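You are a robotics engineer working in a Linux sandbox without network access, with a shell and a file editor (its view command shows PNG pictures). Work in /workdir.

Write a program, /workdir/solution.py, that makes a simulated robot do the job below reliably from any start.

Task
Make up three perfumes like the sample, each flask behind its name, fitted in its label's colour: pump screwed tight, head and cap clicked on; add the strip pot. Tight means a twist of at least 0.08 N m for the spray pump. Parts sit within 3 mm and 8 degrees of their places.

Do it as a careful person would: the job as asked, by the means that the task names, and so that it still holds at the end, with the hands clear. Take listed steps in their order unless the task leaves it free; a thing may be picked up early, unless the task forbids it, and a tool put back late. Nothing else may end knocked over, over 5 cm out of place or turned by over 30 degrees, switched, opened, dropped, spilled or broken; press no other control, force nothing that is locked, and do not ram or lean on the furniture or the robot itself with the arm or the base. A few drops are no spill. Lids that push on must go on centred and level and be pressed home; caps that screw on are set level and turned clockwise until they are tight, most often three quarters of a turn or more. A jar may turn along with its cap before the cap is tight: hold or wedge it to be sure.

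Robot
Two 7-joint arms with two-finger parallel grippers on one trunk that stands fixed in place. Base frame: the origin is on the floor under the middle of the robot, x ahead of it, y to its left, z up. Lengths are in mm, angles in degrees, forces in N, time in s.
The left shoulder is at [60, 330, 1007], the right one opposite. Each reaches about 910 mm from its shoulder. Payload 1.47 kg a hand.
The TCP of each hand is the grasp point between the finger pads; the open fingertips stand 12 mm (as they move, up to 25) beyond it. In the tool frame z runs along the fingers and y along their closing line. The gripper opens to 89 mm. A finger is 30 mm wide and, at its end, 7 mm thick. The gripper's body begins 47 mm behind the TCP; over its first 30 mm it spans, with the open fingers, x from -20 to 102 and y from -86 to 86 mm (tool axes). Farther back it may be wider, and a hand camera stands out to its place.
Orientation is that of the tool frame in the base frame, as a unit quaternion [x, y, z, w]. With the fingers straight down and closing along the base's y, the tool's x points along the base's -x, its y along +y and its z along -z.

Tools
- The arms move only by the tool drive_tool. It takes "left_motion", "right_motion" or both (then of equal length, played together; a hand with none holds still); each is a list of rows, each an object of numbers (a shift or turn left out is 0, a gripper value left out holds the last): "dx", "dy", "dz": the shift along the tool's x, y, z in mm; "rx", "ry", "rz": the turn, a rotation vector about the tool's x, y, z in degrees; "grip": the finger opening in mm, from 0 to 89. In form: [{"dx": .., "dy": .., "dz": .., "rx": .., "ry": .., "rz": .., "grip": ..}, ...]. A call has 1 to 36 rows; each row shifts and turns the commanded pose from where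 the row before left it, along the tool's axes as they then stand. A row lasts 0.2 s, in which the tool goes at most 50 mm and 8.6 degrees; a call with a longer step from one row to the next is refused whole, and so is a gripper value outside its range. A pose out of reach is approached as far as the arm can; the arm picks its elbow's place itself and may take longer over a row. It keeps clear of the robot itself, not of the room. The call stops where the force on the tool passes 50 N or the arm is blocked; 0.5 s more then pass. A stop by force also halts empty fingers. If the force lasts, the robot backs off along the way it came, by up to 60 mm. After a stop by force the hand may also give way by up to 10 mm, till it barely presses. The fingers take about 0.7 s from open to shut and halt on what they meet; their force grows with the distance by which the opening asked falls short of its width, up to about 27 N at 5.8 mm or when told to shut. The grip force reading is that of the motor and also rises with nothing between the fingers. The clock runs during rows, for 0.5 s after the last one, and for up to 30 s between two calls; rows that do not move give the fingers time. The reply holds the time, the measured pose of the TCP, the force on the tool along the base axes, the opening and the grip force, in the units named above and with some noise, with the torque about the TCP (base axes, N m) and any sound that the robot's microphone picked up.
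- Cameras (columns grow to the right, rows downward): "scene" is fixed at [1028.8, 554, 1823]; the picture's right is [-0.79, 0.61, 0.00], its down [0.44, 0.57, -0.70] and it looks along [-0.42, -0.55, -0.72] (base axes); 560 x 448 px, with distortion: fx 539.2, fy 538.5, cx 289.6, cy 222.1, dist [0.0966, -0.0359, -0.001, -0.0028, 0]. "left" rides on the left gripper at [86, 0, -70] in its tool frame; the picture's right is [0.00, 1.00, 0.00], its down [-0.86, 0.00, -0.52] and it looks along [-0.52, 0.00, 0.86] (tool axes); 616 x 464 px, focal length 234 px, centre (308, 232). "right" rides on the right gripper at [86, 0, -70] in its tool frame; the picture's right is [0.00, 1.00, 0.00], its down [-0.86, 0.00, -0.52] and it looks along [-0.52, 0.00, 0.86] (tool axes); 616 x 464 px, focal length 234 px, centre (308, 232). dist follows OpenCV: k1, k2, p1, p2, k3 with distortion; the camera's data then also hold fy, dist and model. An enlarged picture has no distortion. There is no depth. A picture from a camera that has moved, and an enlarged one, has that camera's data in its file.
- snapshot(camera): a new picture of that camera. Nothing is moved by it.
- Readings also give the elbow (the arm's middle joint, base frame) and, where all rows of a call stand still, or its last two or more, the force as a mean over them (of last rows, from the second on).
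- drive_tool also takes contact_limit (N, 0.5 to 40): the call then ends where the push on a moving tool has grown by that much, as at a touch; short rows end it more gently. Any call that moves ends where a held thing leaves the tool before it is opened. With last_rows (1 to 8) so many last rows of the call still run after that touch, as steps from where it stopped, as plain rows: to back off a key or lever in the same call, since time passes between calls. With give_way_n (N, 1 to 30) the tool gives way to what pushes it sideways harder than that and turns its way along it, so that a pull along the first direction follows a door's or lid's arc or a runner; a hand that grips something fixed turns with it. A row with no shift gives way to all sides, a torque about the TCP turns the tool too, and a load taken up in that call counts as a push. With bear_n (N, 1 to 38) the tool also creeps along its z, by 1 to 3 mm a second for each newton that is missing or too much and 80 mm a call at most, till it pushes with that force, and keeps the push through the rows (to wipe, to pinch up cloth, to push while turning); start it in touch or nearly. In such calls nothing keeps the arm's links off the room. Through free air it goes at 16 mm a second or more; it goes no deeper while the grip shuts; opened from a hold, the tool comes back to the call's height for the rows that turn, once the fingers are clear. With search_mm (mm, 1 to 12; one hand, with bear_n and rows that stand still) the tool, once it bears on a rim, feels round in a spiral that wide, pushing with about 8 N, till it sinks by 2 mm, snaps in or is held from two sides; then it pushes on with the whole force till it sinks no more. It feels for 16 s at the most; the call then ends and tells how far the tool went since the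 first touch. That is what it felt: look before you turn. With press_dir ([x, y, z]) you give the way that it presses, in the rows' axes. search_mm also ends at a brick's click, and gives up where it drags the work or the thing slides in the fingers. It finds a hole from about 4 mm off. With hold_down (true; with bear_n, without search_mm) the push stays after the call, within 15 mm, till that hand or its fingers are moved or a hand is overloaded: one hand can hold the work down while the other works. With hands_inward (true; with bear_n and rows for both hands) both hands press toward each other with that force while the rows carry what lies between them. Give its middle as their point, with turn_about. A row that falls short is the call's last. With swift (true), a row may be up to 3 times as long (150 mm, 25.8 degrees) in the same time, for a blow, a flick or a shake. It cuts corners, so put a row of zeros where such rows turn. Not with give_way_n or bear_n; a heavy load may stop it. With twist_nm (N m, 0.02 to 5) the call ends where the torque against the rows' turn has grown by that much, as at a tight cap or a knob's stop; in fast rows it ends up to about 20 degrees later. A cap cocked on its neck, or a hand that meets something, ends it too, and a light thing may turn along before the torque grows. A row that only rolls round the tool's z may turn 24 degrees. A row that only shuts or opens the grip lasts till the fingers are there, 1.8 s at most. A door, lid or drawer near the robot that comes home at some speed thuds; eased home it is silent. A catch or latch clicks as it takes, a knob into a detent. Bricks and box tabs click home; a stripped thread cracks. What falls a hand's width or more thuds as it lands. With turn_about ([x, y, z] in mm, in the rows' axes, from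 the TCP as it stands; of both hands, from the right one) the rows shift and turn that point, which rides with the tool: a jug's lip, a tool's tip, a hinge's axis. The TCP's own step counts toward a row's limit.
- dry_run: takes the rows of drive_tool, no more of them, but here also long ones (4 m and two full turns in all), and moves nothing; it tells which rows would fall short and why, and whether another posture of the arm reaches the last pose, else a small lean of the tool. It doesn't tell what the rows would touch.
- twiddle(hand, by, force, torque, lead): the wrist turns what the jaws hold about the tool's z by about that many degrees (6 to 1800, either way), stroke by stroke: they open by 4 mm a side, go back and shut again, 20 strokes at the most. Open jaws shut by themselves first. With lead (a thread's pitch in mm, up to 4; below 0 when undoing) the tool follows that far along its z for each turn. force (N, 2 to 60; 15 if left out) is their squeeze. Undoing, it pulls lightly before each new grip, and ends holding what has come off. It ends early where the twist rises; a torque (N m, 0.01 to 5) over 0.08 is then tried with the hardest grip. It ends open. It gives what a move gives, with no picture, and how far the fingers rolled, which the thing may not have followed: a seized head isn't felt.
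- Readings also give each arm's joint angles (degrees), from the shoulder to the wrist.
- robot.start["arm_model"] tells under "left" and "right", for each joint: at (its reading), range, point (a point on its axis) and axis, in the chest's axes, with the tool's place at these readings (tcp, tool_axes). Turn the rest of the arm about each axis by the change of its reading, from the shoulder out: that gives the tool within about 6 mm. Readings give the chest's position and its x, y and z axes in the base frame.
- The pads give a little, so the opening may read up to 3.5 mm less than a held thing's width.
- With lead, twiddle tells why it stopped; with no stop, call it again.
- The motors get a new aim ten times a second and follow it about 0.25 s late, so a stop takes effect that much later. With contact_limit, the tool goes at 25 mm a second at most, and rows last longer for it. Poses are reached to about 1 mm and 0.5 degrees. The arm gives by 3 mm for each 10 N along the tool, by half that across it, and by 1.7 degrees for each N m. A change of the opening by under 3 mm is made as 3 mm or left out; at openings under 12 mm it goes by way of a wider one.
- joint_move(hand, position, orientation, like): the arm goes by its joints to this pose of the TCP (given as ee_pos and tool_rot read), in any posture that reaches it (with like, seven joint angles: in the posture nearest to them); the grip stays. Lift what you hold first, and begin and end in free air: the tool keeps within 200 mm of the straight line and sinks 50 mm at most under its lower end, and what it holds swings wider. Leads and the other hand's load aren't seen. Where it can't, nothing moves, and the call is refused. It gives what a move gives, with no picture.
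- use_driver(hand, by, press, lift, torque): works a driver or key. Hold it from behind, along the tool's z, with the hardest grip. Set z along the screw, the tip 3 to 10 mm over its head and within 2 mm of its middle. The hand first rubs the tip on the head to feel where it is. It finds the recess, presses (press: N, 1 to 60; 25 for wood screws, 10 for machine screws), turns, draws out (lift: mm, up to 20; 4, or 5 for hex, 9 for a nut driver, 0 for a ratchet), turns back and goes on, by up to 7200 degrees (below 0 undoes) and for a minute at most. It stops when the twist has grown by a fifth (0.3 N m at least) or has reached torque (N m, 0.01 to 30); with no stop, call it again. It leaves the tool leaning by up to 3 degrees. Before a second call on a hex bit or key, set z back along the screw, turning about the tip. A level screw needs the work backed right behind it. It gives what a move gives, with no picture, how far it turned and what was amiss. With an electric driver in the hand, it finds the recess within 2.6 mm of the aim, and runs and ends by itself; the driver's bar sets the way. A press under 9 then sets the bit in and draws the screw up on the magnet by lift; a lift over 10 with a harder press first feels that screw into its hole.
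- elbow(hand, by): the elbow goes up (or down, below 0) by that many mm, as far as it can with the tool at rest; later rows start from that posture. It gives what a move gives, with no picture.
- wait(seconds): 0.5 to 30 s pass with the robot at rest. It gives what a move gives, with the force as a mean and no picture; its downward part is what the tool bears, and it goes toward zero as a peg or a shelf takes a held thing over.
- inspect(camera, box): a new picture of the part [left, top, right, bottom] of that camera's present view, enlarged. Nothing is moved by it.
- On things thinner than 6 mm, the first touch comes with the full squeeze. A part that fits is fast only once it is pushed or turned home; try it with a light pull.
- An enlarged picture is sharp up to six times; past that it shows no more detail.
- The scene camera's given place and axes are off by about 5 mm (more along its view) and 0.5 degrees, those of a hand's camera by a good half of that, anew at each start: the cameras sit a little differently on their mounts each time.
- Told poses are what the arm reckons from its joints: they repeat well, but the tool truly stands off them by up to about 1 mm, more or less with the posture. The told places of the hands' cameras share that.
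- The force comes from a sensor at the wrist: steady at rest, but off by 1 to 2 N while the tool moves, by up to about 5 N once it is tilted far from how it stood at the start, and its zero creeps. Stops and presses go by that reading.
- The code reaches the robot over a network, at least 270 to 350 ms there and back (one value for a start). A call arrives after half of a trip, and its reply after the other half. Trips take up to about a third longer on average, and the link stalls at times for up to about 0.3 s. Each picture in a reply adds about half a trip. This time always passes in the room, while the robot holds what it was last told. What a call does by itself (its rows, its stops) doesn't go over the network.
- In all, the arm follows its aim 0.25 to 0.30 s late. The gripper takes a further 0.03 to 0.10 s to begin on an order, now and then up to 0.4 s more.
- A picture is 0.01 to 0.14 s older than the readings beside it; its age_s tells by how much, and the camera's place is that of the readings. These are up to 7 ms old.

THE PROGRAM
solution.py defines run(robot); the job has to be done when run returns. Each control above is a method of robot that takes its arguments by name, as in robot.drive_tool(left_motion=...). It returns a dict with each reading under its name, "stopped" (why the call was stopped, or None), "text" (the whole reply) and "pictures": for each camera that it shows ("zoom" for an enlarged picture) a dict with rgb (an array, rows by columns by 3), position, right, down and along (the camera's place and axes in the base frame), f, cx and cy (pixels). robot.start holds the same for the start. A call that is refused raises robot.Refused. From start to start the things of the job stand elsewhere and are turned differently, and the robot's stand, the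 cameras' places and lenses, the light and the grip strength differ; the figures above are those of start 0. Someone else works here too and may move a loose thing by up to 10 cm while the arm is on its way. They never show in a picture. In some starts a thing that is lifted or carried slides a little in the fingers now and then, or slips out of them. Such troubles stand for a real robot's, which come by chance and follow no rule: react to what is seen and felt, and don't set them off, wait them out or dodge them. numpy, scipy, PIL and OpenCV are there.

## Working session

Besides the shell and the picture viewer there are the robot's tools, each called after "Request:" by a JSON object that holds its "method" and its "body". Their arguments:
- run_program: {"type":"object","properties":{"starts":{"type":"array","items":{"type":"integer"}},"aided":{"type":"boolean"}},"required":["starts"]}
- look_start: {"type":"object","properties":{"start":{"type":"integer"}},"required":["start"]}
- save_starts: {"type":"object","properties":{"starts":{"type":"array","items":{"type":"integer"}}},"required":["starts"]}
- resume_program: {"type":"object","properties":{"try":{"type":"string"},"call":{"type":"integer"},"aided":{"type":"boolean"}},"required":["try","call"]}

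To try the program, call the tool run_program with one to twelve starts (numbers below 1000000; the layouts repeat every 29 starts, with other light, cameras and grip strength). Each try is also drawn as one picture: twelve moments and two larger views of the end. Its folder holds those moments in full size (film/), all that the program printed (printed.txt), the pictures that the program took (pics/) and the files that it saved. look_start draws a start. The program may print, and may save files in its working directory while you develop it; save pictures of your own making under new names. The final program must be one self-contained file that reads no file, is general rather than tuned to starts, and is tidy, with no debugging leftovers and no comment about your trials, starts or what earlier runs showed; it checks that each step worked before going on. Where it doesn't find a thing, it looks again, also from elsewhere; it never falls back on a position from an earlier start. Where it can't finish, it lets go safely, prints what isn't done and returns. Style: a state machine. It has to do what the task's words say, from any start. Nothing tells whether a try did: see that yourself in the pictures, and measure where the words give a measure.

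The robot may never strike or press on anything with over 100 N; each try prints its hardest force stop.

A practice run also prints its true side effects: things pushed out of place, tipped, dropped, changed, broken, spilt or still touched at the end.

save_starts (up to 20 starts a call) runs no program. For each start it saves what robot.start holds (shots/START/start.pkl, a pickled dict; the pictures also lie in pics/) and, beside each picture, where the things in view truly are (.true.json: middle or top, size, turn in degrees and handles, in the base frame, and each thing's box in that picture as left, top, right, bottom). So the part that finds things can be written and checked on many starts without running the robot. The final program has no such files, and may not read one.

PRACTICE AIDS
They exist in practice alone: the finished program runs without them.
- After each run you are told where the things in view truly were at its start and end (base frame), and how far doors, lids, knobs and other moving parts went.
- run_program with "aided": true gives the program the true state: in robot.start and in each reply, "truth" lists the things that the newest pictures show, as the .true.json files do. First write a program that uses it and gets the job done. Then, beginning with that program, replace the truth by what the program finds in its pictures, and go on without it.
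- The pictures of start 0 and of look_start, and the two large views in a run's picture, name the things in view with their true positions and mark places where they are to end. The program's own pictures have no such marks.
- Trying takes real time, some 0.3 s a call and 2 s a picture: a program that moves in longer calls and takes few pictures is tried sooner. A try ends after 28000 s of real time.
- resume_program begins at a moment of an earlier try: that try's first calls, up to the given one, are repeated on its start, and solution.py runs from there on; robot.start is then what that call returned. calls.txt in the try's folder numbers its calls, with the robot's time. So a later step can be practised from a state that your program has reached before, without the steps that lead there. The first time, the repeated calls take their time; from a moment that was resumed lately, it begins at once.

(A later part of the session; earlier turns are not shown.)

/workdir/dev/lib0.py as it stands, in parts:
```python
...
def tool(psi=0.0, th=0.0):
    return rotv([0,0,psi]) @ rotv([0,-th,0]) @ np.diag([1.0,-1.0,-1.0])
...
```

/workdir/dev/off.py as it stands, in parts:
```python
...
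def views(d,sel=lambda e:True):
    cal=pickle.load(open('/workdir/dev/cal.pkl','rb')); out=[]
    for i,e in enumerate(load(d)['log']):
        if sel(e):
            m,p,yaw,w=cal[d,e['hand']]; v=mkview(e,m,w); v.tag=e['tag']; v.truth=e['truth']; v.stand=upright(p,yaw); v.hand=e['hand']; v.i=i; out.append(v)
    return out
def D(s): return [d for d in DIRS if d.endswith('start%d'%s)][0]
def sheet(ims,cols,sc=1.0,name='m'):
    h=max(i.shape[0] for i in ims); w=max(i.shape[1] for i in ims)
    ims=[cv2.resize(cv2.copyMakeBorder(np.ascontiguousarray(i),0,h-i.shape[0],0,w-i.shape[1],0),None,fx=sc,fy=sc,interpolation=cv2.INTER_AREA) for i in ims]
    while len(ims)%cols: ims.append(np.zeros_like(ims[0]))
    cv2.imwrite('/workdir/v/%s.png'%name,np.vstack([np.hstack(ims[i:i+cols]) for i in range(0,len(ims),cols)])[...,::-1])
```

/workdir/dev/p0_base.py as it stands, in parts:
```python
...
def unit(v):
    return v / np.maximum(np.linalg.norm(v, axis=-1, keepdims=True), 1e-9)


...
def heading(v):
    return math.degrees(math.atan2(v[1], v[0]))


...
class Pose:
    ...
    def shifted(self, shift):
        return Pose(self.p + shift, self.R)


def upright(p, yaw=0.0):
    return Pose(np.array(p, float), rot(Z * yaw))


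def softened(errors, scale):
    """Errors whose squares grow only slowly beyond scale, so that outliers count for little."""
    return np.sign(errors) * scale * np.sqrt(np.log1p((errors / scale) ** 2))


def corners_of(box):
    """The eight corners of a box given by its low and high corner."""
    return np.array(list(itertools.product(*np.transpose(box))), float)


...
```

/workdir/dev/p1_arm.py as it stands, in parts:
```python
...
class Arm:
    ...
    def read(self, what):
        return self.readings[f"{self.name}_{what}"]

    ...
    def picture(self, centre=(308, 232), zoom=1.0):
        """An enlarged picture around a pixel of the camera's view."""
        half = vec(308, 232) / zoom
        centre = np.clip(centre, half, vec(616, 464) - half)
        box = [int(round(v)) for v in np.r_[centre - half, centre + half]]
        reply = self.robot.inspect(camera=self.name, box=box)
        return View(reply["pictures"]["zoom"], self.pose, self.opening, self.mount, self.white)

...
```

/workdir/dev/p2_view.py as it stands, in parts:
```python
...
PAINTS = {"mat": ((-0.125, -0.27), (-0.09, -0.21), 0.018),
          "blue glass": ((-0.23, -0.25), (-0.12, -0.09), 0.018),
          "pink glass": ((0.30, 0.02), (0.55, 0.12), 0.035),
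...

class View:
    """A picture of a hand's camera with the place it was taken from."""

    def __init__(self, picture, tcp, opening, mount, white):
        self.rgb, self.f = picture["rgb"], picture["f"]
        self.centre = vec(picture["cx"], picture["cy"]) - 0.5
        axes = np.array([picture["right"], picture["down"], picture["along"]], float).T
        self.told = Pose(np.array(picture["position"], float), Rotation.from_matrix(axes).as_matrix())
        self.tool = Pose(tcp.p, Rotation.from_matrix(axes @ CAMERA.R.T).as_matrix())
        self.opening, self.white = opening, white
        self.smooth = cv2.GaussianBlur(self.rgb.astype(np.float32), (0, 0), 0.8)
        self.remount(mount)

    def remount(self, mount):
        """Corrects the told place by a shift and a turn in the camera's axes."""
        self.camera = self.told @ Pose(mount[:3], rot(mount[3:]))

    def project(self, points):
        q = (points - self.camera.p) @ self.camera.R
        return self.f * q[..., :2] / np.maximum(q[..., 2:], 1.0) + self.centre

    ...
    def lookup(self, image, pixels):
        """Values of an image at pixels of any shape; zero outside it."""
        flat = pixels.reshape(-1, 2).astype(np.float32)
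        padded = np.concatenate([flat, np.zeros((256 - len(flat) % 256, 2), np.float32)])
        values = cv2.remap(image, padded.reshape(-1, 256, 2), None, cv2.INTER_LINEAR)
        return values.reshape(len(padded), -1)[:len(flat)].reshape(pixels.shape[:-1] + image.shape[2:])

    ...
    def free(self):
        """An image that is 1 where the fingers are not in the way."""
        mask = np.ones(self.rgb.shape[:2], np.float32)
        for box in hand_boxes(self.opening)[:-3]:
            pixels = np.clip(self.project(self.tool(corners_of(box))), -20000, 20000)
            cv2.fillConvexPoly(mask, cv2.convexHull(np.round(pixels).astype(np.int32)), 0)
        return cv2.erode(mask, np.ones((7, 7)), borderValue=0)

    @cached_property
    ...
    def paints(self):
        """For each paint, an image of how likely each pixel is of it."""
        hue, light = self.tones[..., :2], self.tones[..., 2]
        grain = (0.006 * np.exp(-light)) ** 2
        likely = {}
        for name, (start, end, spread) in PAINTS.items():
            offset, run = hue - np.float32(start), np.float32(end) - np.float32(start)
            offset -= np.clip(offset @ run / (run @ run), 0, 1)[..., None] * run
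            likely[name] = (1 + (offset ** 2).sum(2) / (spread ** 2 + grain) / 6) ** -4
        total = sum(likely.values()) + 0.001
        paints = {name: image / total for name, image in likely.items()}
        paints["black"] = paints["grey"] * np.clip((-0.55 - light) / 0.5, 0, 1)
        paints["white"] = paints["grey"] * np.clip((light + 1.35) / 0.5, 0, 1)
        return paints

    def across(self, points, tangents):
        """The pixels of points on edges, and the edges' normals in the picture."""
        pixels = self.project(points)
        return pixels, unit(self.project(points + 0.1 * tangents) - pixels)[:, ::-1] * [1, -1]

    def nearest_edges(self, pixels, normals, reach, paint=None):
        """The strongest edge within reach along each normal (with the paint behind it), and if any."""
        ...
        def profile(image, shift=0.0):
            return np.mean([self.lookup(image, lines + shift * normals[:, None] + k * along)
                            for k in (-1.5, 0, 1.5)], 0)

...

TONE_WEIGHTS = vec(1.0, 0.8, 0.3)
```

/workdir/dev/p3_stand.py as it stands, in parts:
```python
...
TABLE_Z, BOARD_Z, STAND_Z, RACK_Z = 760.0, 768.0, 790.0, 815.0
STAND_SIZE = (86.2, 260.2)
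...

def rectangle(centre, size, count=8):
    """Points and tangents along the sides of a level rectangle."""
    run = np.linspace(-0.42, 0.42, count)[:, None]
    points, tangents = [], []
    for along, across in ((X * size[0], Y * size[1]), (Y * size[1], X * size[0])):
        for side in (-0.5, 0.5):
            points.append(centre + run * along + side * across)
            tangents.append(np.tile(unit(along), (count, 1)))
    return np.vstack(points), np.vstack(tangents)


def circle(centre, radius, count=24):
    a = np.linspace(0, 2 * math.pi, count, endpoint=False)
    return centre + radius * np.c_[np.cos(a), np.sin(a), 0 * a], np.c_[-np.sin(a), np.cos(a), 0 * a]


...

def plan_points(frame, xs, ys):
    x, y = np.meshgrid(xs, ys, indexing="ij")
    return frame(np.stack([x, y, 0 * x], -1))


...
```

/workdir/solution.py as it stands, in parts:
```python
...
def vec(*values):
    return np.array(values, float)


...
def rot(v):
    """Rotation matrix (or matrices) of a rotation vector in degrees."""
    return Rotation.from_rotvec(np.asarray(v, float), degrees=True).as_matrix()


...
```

View /workdir/v/m.png

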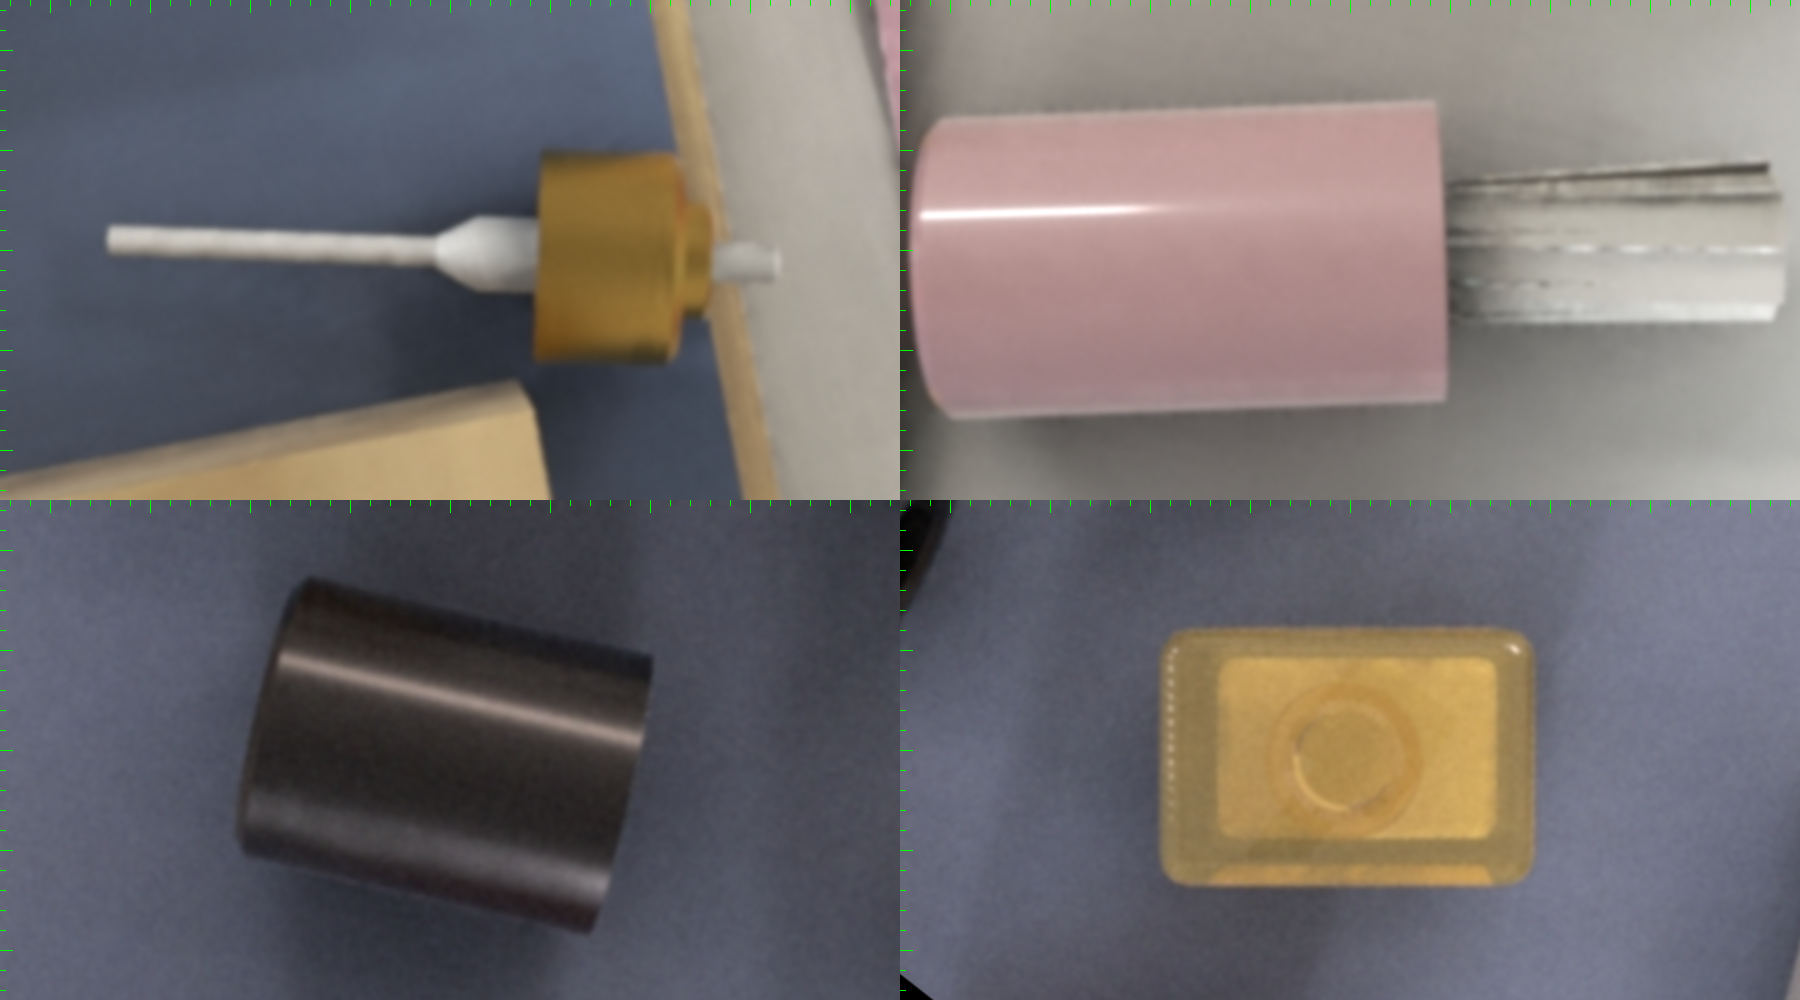

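```bash
cd /workdir/dev; python3 - <<'E'
s=open('p2_view.py').read()
s=s.replace('''          "wood":''','''          "green glass": ((-0.30, 0.02), (-0.10, 0.36), 0.040),
          "wood":''')
s=s.replace('''        paints["black"] =''','''        paints["gold"], paints["yellow glass"] = (
            paints["gold"] + 0.7 * paints["yellow glass"],
            paints["yellow glass"] + 0.6 * (paints["gold"] + paints["wood"]))
        paints["black"] =''')
s=s.replace('''

TONE_WEIGHTS = vec(1.0, 0.8, 0.3)
''','').replace('''0.025)}

''','''0.025)}
TONE_WEIGHTS = np.float32([1.0, 0.8, 0.3])

''',1)
s=s.replace('''            pixels = np.clip(self.project(self.tool(corners_of(box))), -20000, 20000)
            cv2.fillConvexPoly(mask, cv2.convexHull(np.round(pixels).astype(np.int32)), 0)
        return cv2.erode(mask, np.ones((7, 7)), borderValue=0)
''','''            fill_hull(mask, self.project(self.tool(corners_of(box))), 0)
        return cv2.erode(mask, np.ones((7, 7)), borderValue=0)

    def hide_behind(self, tops):
        """Notes for each pixel how far below the camera it sees, past these level faces."""
        self.sight = np.full(self.free.shape, 2000, np.float32)
        for top in sorted(tops, key=lambda corners: corners[0, 2]):
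            fill_hull(self.sight, self.project(top), self.camera.p[2] - top[0, 2])
        self.sight *= self.free

    def shows(self, pixels, heights):
        return self.lookup(self.sight, pixels) > self.camera.p[2] - heights - 2.5
''')
s=s.replace('''        self.remount(mount)

''','''        self.sight = None
        self.remount(mount)

''',1)
s=s.replace('''class View:''','''def fill_hull(image, pixels, value):
    hull = cv2.convexHull(np.round(np.clip(pixels, -20000, 20000)).astype(np.int32))
    cv2.fillConvexPoly(image, hull, float(value))


class View:''')
open('p2_view.py','w').write(s)
s=open('p3_stand.py').read()
s=s.replace('''

def rectangle''','''BOARD_SIZE, MAT_SIZE = (235.0, 640.0), (227.0, 632.0)
RACK, RACK_SIZE = vec(0, -190, RACK_Z - BOARD_Z), (210.0, 32.2)
PLINTH, PLINTH_SIZE = vec(87.5, 0, 6), (44.0, 120.0)


def rectangle''',1)
s+='''

def find_board(views, stand):
    """The board's pose from its blue mat, with the share of its edges that agree with the pictures."""
    xs, ys = np.arange(-260, 260, 2.0), np.arange(-520, 520, 2.0)
    x, y = np.meshgrid(np.arange(-130, 131, 2.0), np.arange(-332, 333, 2.0), indexing="ij")
    pattern = np.where((abs(x) < MAT_SIZE[0] / 2) & (abs(y) < MAT_SIZE[1] / 2), 1, -3).astype(np.float32)
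    best, board = -math.inf, None
    for yaw in heading(stand.R[:, 0]) + np.arange(-10, 11, 2):
        grid = plan_points(upright([*stand.p[:2], BOARD_Z], yaw), xs, ys)
        mat = np.mean([view.lookup(view.paints["mat"], view.project(grid)) for view in views], 0)
        match = cv2.matchTemplate(mat, pattern, cv2.TM_CCORR)
        i, j = np.unravel_index(match.argmax(), match.shape)
        if match[i, j] > best:
            best, board = match[i, j], upright(grid[i + x.shape[0] // 2, j + x.shape[1] // 2], yaw)
    points, tangents = rectangle(np.zeros(3), MAT_SIZE[::-1], 40)
    points, tangents = points @ rot(Z * 90).T, tangents @ rot(Z * 90).T
    return board
'''
open('p3_stand.py','w').write(s)
E
python3 - <<'E'
s=open('/workdir/dev/p3_stand.py').read()
i=s.index("    points, tangents = rectangle(np.zeros(3), MAT_SIZE[::-1], 40)")
s=s[:i]+'''    points, tangents = rectangle(np.zeros(3), MAT_SIZE, 40)
    return fit_edges(views, board, lambda view, pose: [("mat", points, tangents)], vec(9, 9, 0.1, 0.01, 0.01, 2), (5, 3, 2))
'''
s=s.replace('''    """The board's pose from its blue mat, with the share of its edges that agree with the pictures."""''','''    """The board's pose, from its blue mat."""''')
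s=s.replace('''def plan_points''','''def fit_edges(views, pose, edges_of, spread, reaches, axes=np.eye(3)):
    """Moves a pose till its edges lie on those in the pictures.

    edges_of(view, pose) lists (paint, points, tangents) in the thing's own frame. spread tells how
    far it may shift along and turn about the axes, and reaches how far each round looks for edges.
    """
    def moved(values):
        return Pose(pose.p + axes @ values[:3], rot(axes @ values[3:]) @ pose.R)

    values = np.zeros(6)
    for reach in reaches:
        now, matches = moved(values), []
        for view in views:
            scale = view.scale(now.p)
            for paint, points, tangents in edges_of(view, now):
                pixels, normals = view.across(now(points), tangents @ now.R.T)
                edges, found = view.nearest_edges(pixels, normals, max(reach * scale, 1.5), paint)
                found &= view.shows(edges, now(points)[:, 2])
                matches.append((view, points[found], edges[found], normals[found] / scale))

        def misfit(trial):
            at = moved(trial)
            errors = np.concatenate([[]] + [((v.project(at(p)) - q) * n).sum(1) for v, p, q, n in matches])
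            return np.r_[softened(errors, max(reach / 4, 0.25)), 0.7 * trial / spread]

        values = least_squares(misfit, values, x_scale=spread, max_nfev=10).x
    return moved(values)


def plan_points''')
s=s.replace('''    for along, across in ((X * size[0], Y * size[1]), (Y * size[1], X * size[0])):
        for side in (-0.5, 0.5):
            points.append(centre + run * along + side * across)
            tangents.append(np.tile(unit(along), (count, 1)))''','''    for along, across in ((X * size[0], -Y * size[1]), (Y * size[1], X * size[0])):
        for side in (-1, 1):
            points.append(centre + run * along + side * across / 2)
            tangents.append(np.tile(side * unit(along), (count, 1)))''').replace("along the sides of a level rectangle.","along the sides of a level rectangle, anticlockwise from above.")
open('/workdir/dev/p3_stand.py','w').write(s)
s=open('/workdir/dev/p2_view.py').read()
s=s.replace("[:, ::-1] * [1, -1]\n\n    def nearest","[:, ::-1] * [-1, 1]\n\n    def nearest").replace('"""The pixels of points on edges, and the edges\' normals in the picture."""','"""The pixels of points on an anticlockwise outline, and its outward normals."""')
open('/workdir/dev/p2_view.py','w').write(s)
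E
cat > p4_things.py <<'E'

# ---------------------------------------------------------------- the parts

@dataclass
class Piece:
    """A convex piece of a part. Its paint is "own" for the part's colour, or None if hard to see."""
    paint: str
    radius: float
    corners: np.ndarray


def turned(paint, *profile):
    """A round piece from the (height, radius) points of its profile."""
    rings = [circle(Z * z, radius, 28 if radius > 5 else 10)[0] for z, radius in profile]
    return Piece(paint, max(radius for _, radius in profile), np.vstack(rings))


def rounded_block(half, radius):
    ball = unit(np.array([p for p in itertools.product((-1, 0, 1), repeat=3) if any(p)], float))
    inner = corners_of([radius - half, half - radius])
    corners = [c + radius * b for c in inner for b in ball if (b * c >= 0).all()]
    return Piece("own", half.min(), np.array(corners))


@dataclass
class Shape:
    """A kind of part, about the middle of the body that it is held by, with z along its axis."""
    half: np.ndarray
    pieces: list
    round: bool = True

    @cached_property
    def corners(self):
        return np.vstack([piece.corners for piece in self.pieces])


SHAPES = {
    "flask": Shape(vec(13, 19, 26), [rounded_block(vec(13, 19, 26), 3.0),
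                                     turned(None, (26, 7.4), (37, 7.4))], round=False),
    "pump": Shape(vec(10.7, 10.7, 7), [turned("own", (-7, 10.7), (6.3, 10.7), (7, 10)),
                                       turned("own", (7, 6), (10.3, 5.8)),
                                       turned("white", (10.3, 2), (17, 2)),
                                       turned("white", (-7, 3.8), (-13, 3.8), (-17, 1.5)),
                                       turned("white", (-17, 1.5), (-50, 1.5))]),
    "head": Shape(vec(6.9, 6.9, 6), [turned("own", (-6, 6.9), (5.3, 6.9), (6, 6.2))]),
    "cap": Shape(vec(14.4, 14.4, 18), [turned("own", (-18, 14.4), (16.8, 14.4), (18, 13.2))]),
    "pot": Shape(vec(15, 15, 25), [turned("own", (-25, 14), (-24, 15), (25, 15)),
                                   turned("white", (25, 6.8), (58, 7.8))]),
    "sample": Shape(vec(13, 19, 26), [rounded_block(vec(13, 19, 26), 3.0),
                                      turned(None, (26, 14.4), (63, 14.4))], round=False)}
LYING = rot(Y * 90)


@dataclass(eq=False)
class Part:
    kind: str
    paint: str
    name: str
    pose: Pose = None

    @property
    def shape(self):
        return SHAPES[self.kind]

    @property
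    def standing(self):
        return abs(self.pose.R[2, 2]) > 0.7

    def outline(self, view, pose, spacing=2.0):
        """For each piece, the points and tangents (own frame) of its outline against the background."""
        hulls = []
        for piece in self.shape.pieces:
            pixels = view.project(pose(piece.corners))
            order = cv2.convexHull(pixels.astype(np.float32), clockwise=True, returnPoints=False)[:, 0]
            order = np.append(order, order[0])
            hulls.append((piece, piece.corners[order], pixels[order]))
        scale, outlines = view.scale(pose.p), []
        for piece, ring, pixels in hulls:
            run = np.r_[0, np.cumsum(np.linalg.norm(np.diff(pixels, axis=0), axis=1))]
            marks = np.arange(0.5 * spacing * scale, run[-1], spacing * scale)
            side = np.searchsorted(run, marks) - 1
            share = ((marks - run[side]) / (run[side + 1] - run[side]))[:, None]
            tangents = ring[side + 1] - ring[side]
            points = ring[side] + share * tangents
            spots, bare = view.project(pose(points)), np.ones(len(points), bool)
            for other, _, polygon in hulls:
                if other is not piece:
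                    normals = unit(np.diff(polygon, axis=0))[:, ::-1] * [-1, 1]
                    bare &= (spots @ normals.T - (polygon[:-1] * normals).sum(1)).max(1) > 0.8 * scale
            if piece.paint and bare.any():
                outlines.append((piece, points[bare], unit(tangents[bare])))
        return outlines

    def paint_of(self, piece):
        return self.paint if piece.paint == "own" else piece.paint

    def likeness(self, views, pose, shifts=np.zeros((1, 3)), slack=1.0):
        """How well the pictures show this part at the pose, from 0 to 1, for each shift of it."""
        sums = {"own": np.zeros((2, len(shifts))), "white": np.zeros((2, len(shifts)))}
        spacing = self.shape.half[0] / 5 * max(1.0, slack / 1.5)
        for view in views:
            scale, centres = view.scale(pose.p), view.project(pose.p + shifts)
            if not view.lookup(view.free, centres).any():
                continue
            moves = (centres - view.project(pose.p))[:, None]
            for piece, points, tangents in self.outline(view, pose, spacing):
                pixels, normals = view.across(pose(points), tangents @ pose.R.T)
                pixels, gap = pixels + moves, max(slack * scale, 1.8)
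                inner = pixels - normals * min(gap, piece.radius * scale)
                deep, outer = pixels - normals * 0.7 * piece.radius * scale, pixels + normals * gap
                seen = view.shows(outer, pose(points)[:, 2] + shifts[:, 2:] + 2)
                paint = view.lookup(view.paints[self.paint_of(piece)], np.stack([inner, deep])).mean(0)
                step = (view.lookup(view.tones, inner) - view.lookup(view.tones, outer)) * TONE_WEIGHTS
                edge = np.minimum(np.linalg.norm(step, axis=2) / EDGE_STEPS.get(self.paint, 0.15), 1)
                merit = np.sqrt(paint) * (0.1 + 0.9 * edge)
                sums[piece.paint] += np.array([(merit * seen).sum(1), seen.sum(1)]) * spacing
        own, white = sums["own"], sums["white"]
        return own[0] / np.maximum(own[1], 5 * self.shape.half[0]) * (0.5 + 0.5 * (white[0] + 27) / (white[1] + 30))

    def fitted(self, views, pose, spread, reaches, axes=np.eye(3)):
        def edges_of(view, at):
            return [(self.paint_of(piece), *edge) for piece, *edge in self.outline(view, at, self.shape.half[0] / 9)]
        return fit_edges(views, pose, edges_of, spread, reaches, axes)


EDGE_STEPS = {"blue glass": 0.08, "pink": 0.09}

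E
cat > p5_site.py <<'E'

# ---------------------------------------------------------------- the work place

class Site:
    """What stands where: the board with its rack, the stand, and the parts."""

    def __init__(self, stand, board):
        self.stand, self.board, self.parts = stand, board, []
        self.corner = np.round(board.p[:2]) - (450, 750)
        self.tops = [frame(corners_of([(*(-vec(*size) / 2), 0), (*(vec(*size) / 2), 0)])[::2] + centre)
                     for frame, centre, size in ((board, 0, BOARD_SIZE), (board, PLINTH, PLINTH_SIZE),
                                                 (stand, 0, STAND_SIZE), (board, RACK, RACK_SIZE))]
        self.ground = np.full((900, 1500), TABLE_Z, np.float32)
        for top in self.tops:
            self.build(self.ground, top)

    def build(self, heights, corners):
        """Raises a height map to the top of a convex body."""
        cells = corners[:, :2] - self.corner
        low = np.clip(np.floor(cells.min(0)).astype(int) - 1, 0, np.array(heights.shape) - 2)
        high = np.maximum(np.ceil(cells.max(0)).astype(int) + 2, low + 1)
        window = heights[low[0]:high[0], low[1]:high[1]]
        body = np.zeros_like(window)
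        fill_hull(body, (cells - low)[:, ::-1], corners[:, 2].max())
        np.maximum(window, body, out=window)

    def height(self, heights, points):
        """A height map's values under the points."""
        i = np.clip((points[..., 0] - (self.corner[0] - 0.5)).astype(np.int32), 0, heights.shape[0] - 1)
        j = np.clip((points[..., 1] - (self.corner[1] - 0.5)).astype(np.int32), 0, heights.shape[1] - 1)
        return heights[i, j]

    # -- finding parts

    def stances(self, part):
        """The ways that a part can rest: its axes, its middle's height, and the turn that repeats it."""
        half = part.shape.half
        symmetric = part.kind in ("head", "cap")
        return [(np.eye(3), half[2], 1 if part.shape.round else 180), (LYING, half[0], 180 if symmetric else 360)]

    def candidates(self, part, views, centre, extent):
        """Rough poses (with their likeness) in a rectangle about the centre, best first."""
        radius, found = part.shape.half[0], []
        step = max(2.0, radius / 4.5)
        grid = plan_points(Pose(vec(*centre[:2], 0), self.board.R), *(np.arange(-e, e + 1, step) for e in extent))
        ground = self.height(self.ground, grid)
        for axes, lift, period in self.stances(part):
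            points = grid + Z * (ground + lift)[..., None]
            pixels = [view.project(points) for view in views]
            seen = np.array([view.shows(p, points[..., 2] + 8) for view, p in zip(views, pixels)])
            paint = np.array([cv2.blur(view.lookup(view.paints[part.paint], p), (7, 7)) for view, p in zip(views, pixels)])
            likely = (np.minimum(paint, 0.5) * seen).sum(0) > 0.3 * np.maximum(seen.sum(0), 1)
            if part.kind == "pump":
                likely &= (ground == RACK_Z) == (period == 1)
            points = points[likely]
            tiles = np.unique(np.floor(points[:, :2] / 45), axis=0, return_inverse=True)[1].ravel()
            for tile in range(tiles.max(initial=-1) + 1):
                spots = points[tiles == tile]
                middle = spots.mean(0)
                poses = [Pose(middle, rot(Z * yaw) @ axes) for yaw in range(0, period, 15)]
                scores = np.array([part.likeness(views, pose, spots - middle, 2.5) for pose in poses])
                k, n = np.unravel_index(scores.argmax(), scores.shape)
                found.append((scores[k, n], Pose(spots[n], poses[k].R)))
        return sorted(found, key=lambda item: -item[0])

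    def settle(self, part, views, pose):
        """The exact pose and likeness of a part that rests near this pose."""
        if abs(pose.R[2, 2]) < 0.7 or not part.shape.round:
            shifts = plan_points(Pose(np.zeros(3)), *[np.arange(-4.5, 5, 1.5)] * 2).reshape(-1, 3)
            poses = [Pose(pose.p, rot(Z * yaw) @ pose.R) for yaw in range(-16, 17, 4)]
            scores = np.array([part.likeness(views, p, shifts, 1.5) for p in poses])
            k, n = np.unravel_index(scores.argmax(), scores.shape)
            pose = poses[k].shifted(shifts[n])
        pose = part.fitted(views, pose, vec(8, 8, 0.2, 0.2, 0.2, 10), (3, 2, 1))
        return part.likeness(views, pose)[0], pose

    def search(self, parts, views, centre, extent):
        """Looks for these parts; each gets its best place that no other has, or None."""
        offers = []
        for part in parts:
            rough = self.candidates(part, views, centre, extent)
            offers += [(*self.settle(part, views, pose), part) for score, pose in rough[:5] if score > 0.7 * rough[0][0]]
            part.pose = None
        for score, pose, part in sorted(offers, key=lambda offer: -offer[0]):
            taken = any(other.pose and np.linalg.norm(other.pose.p - pose.p) < 0.8 * (other.shape.half[0] + part.shape.half[0])
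                        for other in self.parts)
            if score > 0.5 and not taken and part.pose is None:
                part.pose = pose
        return offers

E
cat > t5.py <<'E'
from off import *
def mkparts():
    P=[Part('flask',g+' glass',n+' flask') for g,n in(('yellow','iris'),('blue','cedar'),('pink','rose'))]
    P+=[Part(k,c,c+' '+k) for k in('pump','head','cap') for c in('gold','black','red')]
    return P+[Part('pot','pink','strip pot'),Part('sample','green glass','sample')]
def draw(v,parts):
    im=np.clip(v.rgb*1.2,0,255).astype(np.uint8).copy()
    for p in parts:
        if p.pose is None: continue
        for piece,pts,t in p.outline(v,p.pose,1.0):
            for q in v.project(p.pose(pts)): 
                if 0<=q[0]<im.shape[1]-1 and 0<=q[1]<im.shape[0]-1: im[int(q[1]+.5),int(q[0]+.5)]=(0,255,0)
    return im
def truth_of(vs,p):
    T=[t for v in vs for t in v.truth if (p.kind in t['name'] or p.kind=='pot' and 'strip' in t['name']) and 'nail' not in t['name'] and (p.kind!='flask' or t['name']==p.name)]
    c=p.pose(np.r_[0,0,(p.shape.corners[:,2].min()+p.shape.corners[:,2].max())/2])
    if not T: return None
    t=min(T,key=lambda t:np.linalg.norm(np.array(t['centre'])-c)); return c-np.array(t['centre'])
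if __name__=='__main__':
  ims=[]
  for s in map(int,sys.argv[1:]):
    allv=views(D(s)); vs=[v for v in allv if v.tag=='survey']; t0=time.time()
    for v in vs: v.hide_behind([])
    stand=Pose((vs[0].stand.p+vs[-1].stand.p)/2,vs[0].stand.R)
    board=find_board(vs,stand); site=Site(stand,board); site.parts=mkparts()
    for v in vs: v.hide_behind(site.tops)
    offers=site.search(site.parts,vs,board.p+[50,0,0],(190,470))
    print(s,'board',board.p-stand.p,'%.2f t %.1f'%(heading(board.R[:,0]),time.time()-t0))
    o=[]
    for p in site.parts:
        mine=sorted([(sc,q) for sc,q,pp in offers if pp is p],key=lambda a:-a[0])
        if p.pose is None: o.append('%s MISSING %s'%(p.name,[round(float(m[0]),2) for m in mine[:2]])); continue
        sc=[m[0] for m in mine if m[1] is p.pose][0]
        far=[m[0] for m in mine if np.linalg.norm(m[1].p-p.pose.p)>15]
        e=truth_of(allv,p)
        o.append('%s%s %.2f/%.2f%s'%(p.name[:3]+p.kind[:2],'' if p.standing else 'L',sc,far[0] if far else 0,'' if e is None or abs(e).max()<1.6 else str(e.round(1))))
    print('   ',' '.join(o))
    ims+=[draw(vs[0],site.parts),draw(vs[4],site.parts)]
  sheet(ims[:6],3,1)
E
python3 t5.py 52 35 48
```

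```text
52 board [ 22.78  -0.01 -22.47] -0.01 t 16.5
    irifl 0.79/0.00 cedfl 0.77/0.00 rosfl 0.90/0.00 gold pump MISSING [0.49, 0.49] black pump MISSING [0.53, 0.49] redpuL 0.57/0.51[ 75.1 633.   -7.3] golheL 0.81/0.81[-20.3 342.9  23. ] blaheL 0.76/0.67[172.8 692.2  -7.1] redhe 0.89/0.82 golca 0.75/0.47 blacaL 0.74/0.44 redca 0.91/0.00 strpoL 0.82/0.61 samsa 0.70/0.00
35 board [ 22.42  -0.04 -22.3 ] 0.03 t 14.9
    irifl 0.80/0.00 cedfl 0.78/0.53 rosfl 0.91/0.00 golpuL 0.51/0.50[ 95.  618.7 -34.3] blapuL 0.66/0.50 redpuL 0.83/0.62 golheL 0.81/0.81[-20.8 358.6  22.8] blahe 0.77/0.68 redheL 0.90/0.89[129.5 723.3  -7.1] golca 0.75/0.46 blaca 0.57/0.45 redca 0.91/0.00 strpo 0.71/0.69 samsa 0.71/0.00
48 board [ 22.88  -0.06 -22.45] -0.03 t 15.1
    irifl 0.82/0.00 cedfl 0.75/0.49 rosfl 0.91/0.00 gold pump MISSING [0.49, 0.48] blapuL 0.52/0.52[171.4 646.1 -34.3] redpuL 0.57/0.51[ 89.7 660.6 -34.3] golheL 0.83/0.81[ 27.1 342.8  23. ] blahe 0.78/0.69 redhe 0.91/0.80 golca 0.75/0.48 blaca 0.60/0.44 redcaL 0.94/0.00 strpoL 0.84/0.67 samsa 0.70/0.00
```

View /workdir/v/m.png

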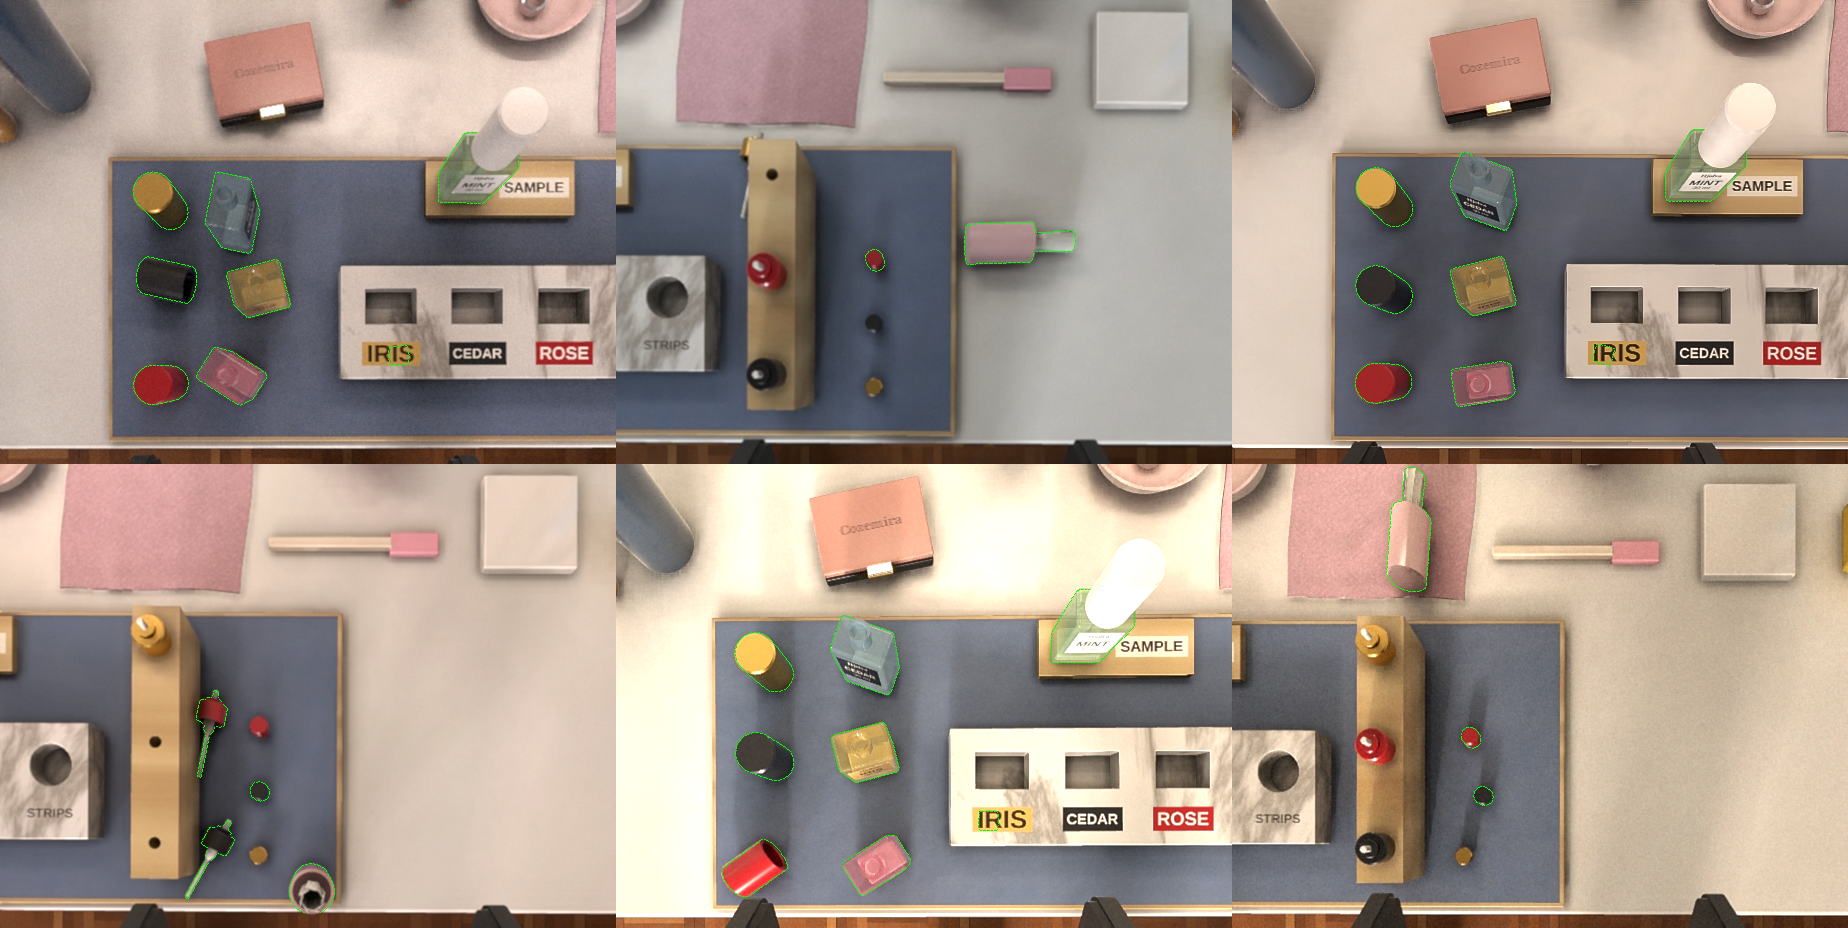

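```bash
cd /workdir/dev; python3 - <<'E'
s=open('p4_things.py').read()
a=s.index("                inner = pixels - normals * min(gap"); b=s.index("                sums[piece.paint] +=")
s=s[:a]+'''                depths = (-0.7 * piece.radius * scale, -min(gap, piece.radius * scale), gap, gap + 2.5 * scale)
                probes = np.stack([pixels + normals * depth for depth in depths])
                seen = view.shows(probes[2], pose(points)[:, 2] + shifts[:, 2:] + 2)
                paint = view.lookup(view.paints[self.paint_of(piece)], probes)
                inside, outside = paint[:2].mean(0), paint[2:].mean(0)
                tones = view.lookup(view.tones, probes[1:3])
                step = np.linalg.norm((tones[0] - tones[1]) * TONE_WEIGHTS, axis=2)
                edge = np.minimum(np.maximum(step / 0.15, 1.3 * (paint[1] - paint[2])), 1)
                if self.paint == "pink":  # the pot may lie on a cloth of its own colour
                    edge, outside = np.minimum(step / 0.09, 1), 0.1 * outside
                merit = np.sqrt(inside) * (0.1 + 0.9 * edge) * (1 - 0.8 * outside)
'''+s[b:]
s=s.replace('''

EDGE_STEPS = {"blue glass": 0.08, "pink": 0.09}
''','')
open('p4_things.py','w').write(s)
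s=open('p3_stand.py').read()
s=s.replace("vec(9, 9, 0.1, 0.01, 0.01, 2)","vec(9, 9, 1e-3, 1e-4, 1e-4, 2)")
open('p3_stand.py','w').write(s)
s=open('p5_site.py').read()
s=s.replace("(ground == RACK_Z) ==","(ground > RACK_Z - 5) ==")
open('p5_site.py','w').write(s)
E
(python3 t5.py 30 35 49 52 55 37 4 > /tmp/a.txt &  python3 t5.py 39 48 50 41 54 45 > /tmp/b.txt; wait); cat /tmp/a.txt /tmp/b.txt
```

```text
30 board [ 22.61  -0.19 -22.02] 0.02 t 12.8
    irifl 0.80/0.00 cedfl 0.70/0.00 rosfl 0.90/0.00 golpu 0.73/0.00 blapuL 0.65/0.49 redpu 0.82/0.00 golhe 0.82/0.65 blahe 0.80/0.61 redhe 0.91/0.60 golca 0.75/0.00 blaca 0.57/0.44 redcaL 0.93/0.00 strpo 0.68/0.65 samsa 0.71/0.00
35 board [ 22.5   -0.02 -21.95] 0.02 t 14.1
    irifl 0.80/0.00 cedfl 0.76/0.45 rosfl 0.91/0.00 golpu 0.72/0.00 blapuL 0.56/0.47 redpuL 0.82/0.49 golhe 0.81/0.60 blahe 0.78/0.59 redhe 0.89/0.66 golca 0.75/0.00 blaca 0.57/0.41 redca 0.91/0.00 strpo 0.69/0.66 samsa 0.71/0.00
49 board [ 22.67   0.39 -21.97] -0.17 t 13.7
    irifl 0.79/0.00 cedfl 0.62/0.00 rosfl 0.90/0.00 golpu 0.71/0.00 blapu 0.54/0.48 redpuL 0.86/0.00[-1.7  0.4 -0.3] golhe 0.78/0.64 blahe 0.73/0.57 redhe 0.89/0.64 golca 0.76/0.00 blacaL 0.66/0.51 redcaL 0.93/0.00 strpo 0.67/0.63[-1.9 -0.5  0.5] samsa 0.71/0.00
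52 board [ 22.73  -0.01 -22.02] 0.00 t 15.5
    irifl 0.79/0.00 cedfl 0.75/0.00 rosfl 0.88/0.00 gold pump MISSING [0.45, 0.44] blapu 0.60/0.45 redpu 0.81/0.00 golhe 0.80/0.64 blahe 0.66/0.57 redhe 0.89/0.51 golca 0.75/0.00 blacaL 0.74/0.00 redca 0.91/0.00 strpoL 0.79/0.59 samsa 0.70/0.00
55 board [ 22.63  -0.52 -21.99] -0.11 t 14.6
    irifl 0.76/0.00 cedfl 0.63/0.00 rosfl 0.90/0.00 golpu 0.71/0.00 blapuL 0.69/0.44 redpu 0.85/0.00 golhe 0.79/0.61 blahe 0.73/0.58 redhe 0.90/0.00 golca 0.73/0.00 blaca 0.57/0.46 redcaL 0.93/0.00 strpo 0.70/0.61 samsa 0.69/0.00
37 board [ 22.83  -0.04 -21.98] 0.00 t 13.4
    irifl 0.81/0.00 cedfl 0.81/0.00 rosfl 0.89/0.00 golpu 0.78/0.00 blapu 0.66/0.50 redpu 0.81/0.49 golhe 0.82/0.60 blahe 0.74/0.62 redhe 0.92/0.64 golca 0.76/0.00 blaca 0.58/0.49 redcaL 0.92/0.00 strpoL 0.83/0.00 samsa 0.75/0.00
4 board [ 22.55  -0.29 -21.97] -0.02 t 14.5
    irifl 0.81/0.00 cedfl 0.73/0.00 rosfl 0.91/0.00 golpu 0.74/0.00 blapu 0.59/0.48 redpuL 0.87/0.49 golhe 0.83/0.62 blahe 0.76/0.56 redhe 0.91/0.67 golca 0.76/0.00 blacaL 0.76/0.00 redca 0.91/0.00 strpo 0.73/0.57 samsa 0.74/0.00
39 board [ 22.63  -0.25 -22.02] 0.02 t 13.3
    irifl 0.78/0.00 cedfl 0.66/0.00 rosfl 0.91/0.00 golpu 0.74/0.00 blapu 0.62/0.53 redpu 0.83/0.00 golhe 0.83/0.62 blahe 0.78/0.59 redhe 0.89/0.64 golcaL 0.74/0.00 blaca 0.57/0.48 redca 0.92/0.00 strpoL 0.83/0.55 samsa 0.72/0.00
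48 board [ 22.8   -0.11 -22.09] -0.03 t 13.4
    irifl 0.82/0.00 cedfl 0.75/0.00 rosfl 0.91/0.00 golpu 0.68/0.00 blapu 0.58/0.50 redpu 0.78/0.00 golhe 0.81/0.62 blahe 0.78/0.54 redhe 0.91/0.62 golca 0.75/0.00 blaca 0.60/0.43 redcaL 0.94/0.00 strpoL 0.80/0.64 samsa 0.72/0.00
50 board [ 22.53   0.07 -22.  ] -0.06 t 13.9
    irifl 0.77/0.00 cedfl 0.64/0.00 rosfl 0.88/0.00 golpu 0.69/0.00 blapu 0.67/0.42 redpu 0.81/0.00 golhe 0.82/0.60 blahe 0.74/0.62 redhe 0.90/0.63 golca 0.78/0.00 blacaL 0.73/0.00 redcaL 0.91/0.00 strpoL 0.70/0.00 samsa 0.74/0.00
41 board [ 22.52  -0.01 -21.99] -0.05 t 12.6
    irifl 0.79/0.00 cedfl 0.74/0.00 rosfl 0.90/0.00 golpu 0.75/0.00 blapu 0.62/0.50 redpu 0.80/0.00 golhe 0.84/0.61 blahe 0.77/0.62 redhe 0.91/0.63 golcaL 0.81/0.00 blaca 0.56/0.44 redcaL 0.93/0.00 strpo 0.76/0.68 samsa 0.75/0.00
54 board [ 22.84   0.02 -22.02] -0.25 t 13.2
    irifl 0.78/0.00[ 2.  -0.7  0.4] cedfl 0.76/0.00 rosfl 0.90/0.00 golpu 0.71/0.00 blapu 0.60/0.51 redpu 0.79/0.00 golhe 0.82/0.59 blahe 0.77/0.58 redhe 0.90/0.61 golca 0.76/0.00[ 1.8 -0.7  0. ] blaca 0.57/0.45 redca 0.92/0.00 strpo 0.73/0.00 samsa 0.64/0.00
45 board [ 22.41  -0.05 -22.02] -0.10 t 15.1
    irifl 0.79/0.00 cedfl 0.75/0.00 rosfl 0.90/0.00 golpu 0.69/0.00 blapu 0.65/0.48 redpu 0.82/0.00 golhe 0.84/0.54 blahe 0.76/0.58 redhe 0.89/0.00 golca 0.75/0.00 blacaL 0.79/0.00 redcaL 0.93/0.00 strpo 0.67/0.64 samsa 0.72/0.00
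```

```bash
cd /workdir/dev; cat > t6.py <<'E'
from t5 import *
def crop(im,c,r=45,sc=3):
    im=cv2.copyMakeBorder(im,r*2,r*2,r*2,r*2,0); x,y=np.clip(np.int32(c+r*2),r,np.array(im.shape[1::-1])-r)
    return cv2.resize(im[y-r:y+r,x-r:x+r],None,fx=sc,fy=sc,interpolation=cv2.INTER_NEAREST)
ims=[]
for s,P,paint,idx in((30,(666,268,786),'black',(0,1,2)),(49,(547,-140,822),'black',(3,4,5)),(35,(545,-262,779),'black',(3,4,5)),(52,(720,-262,779),'gold',(3,4,5)),(49,(685,-364,790),'pink',(3,4,5))):
    vs=views(D(s),lambda e:e['tag']=='survey')
    for i in idx:
        v=vs[i]; c=v.project(vec(*P))
        ims+=[crop(np.clip(v.rgb*1.6,0,255).astype(np.uint8),c),crop((np.clip(np.dstack([v.paints[paint],v.paints['white'],v.paints['mat']]),0,1)*255).astype(np.uint8),c)]
sheet(ims,6)
E
python3 t6.py
```

```text
(no output)
```

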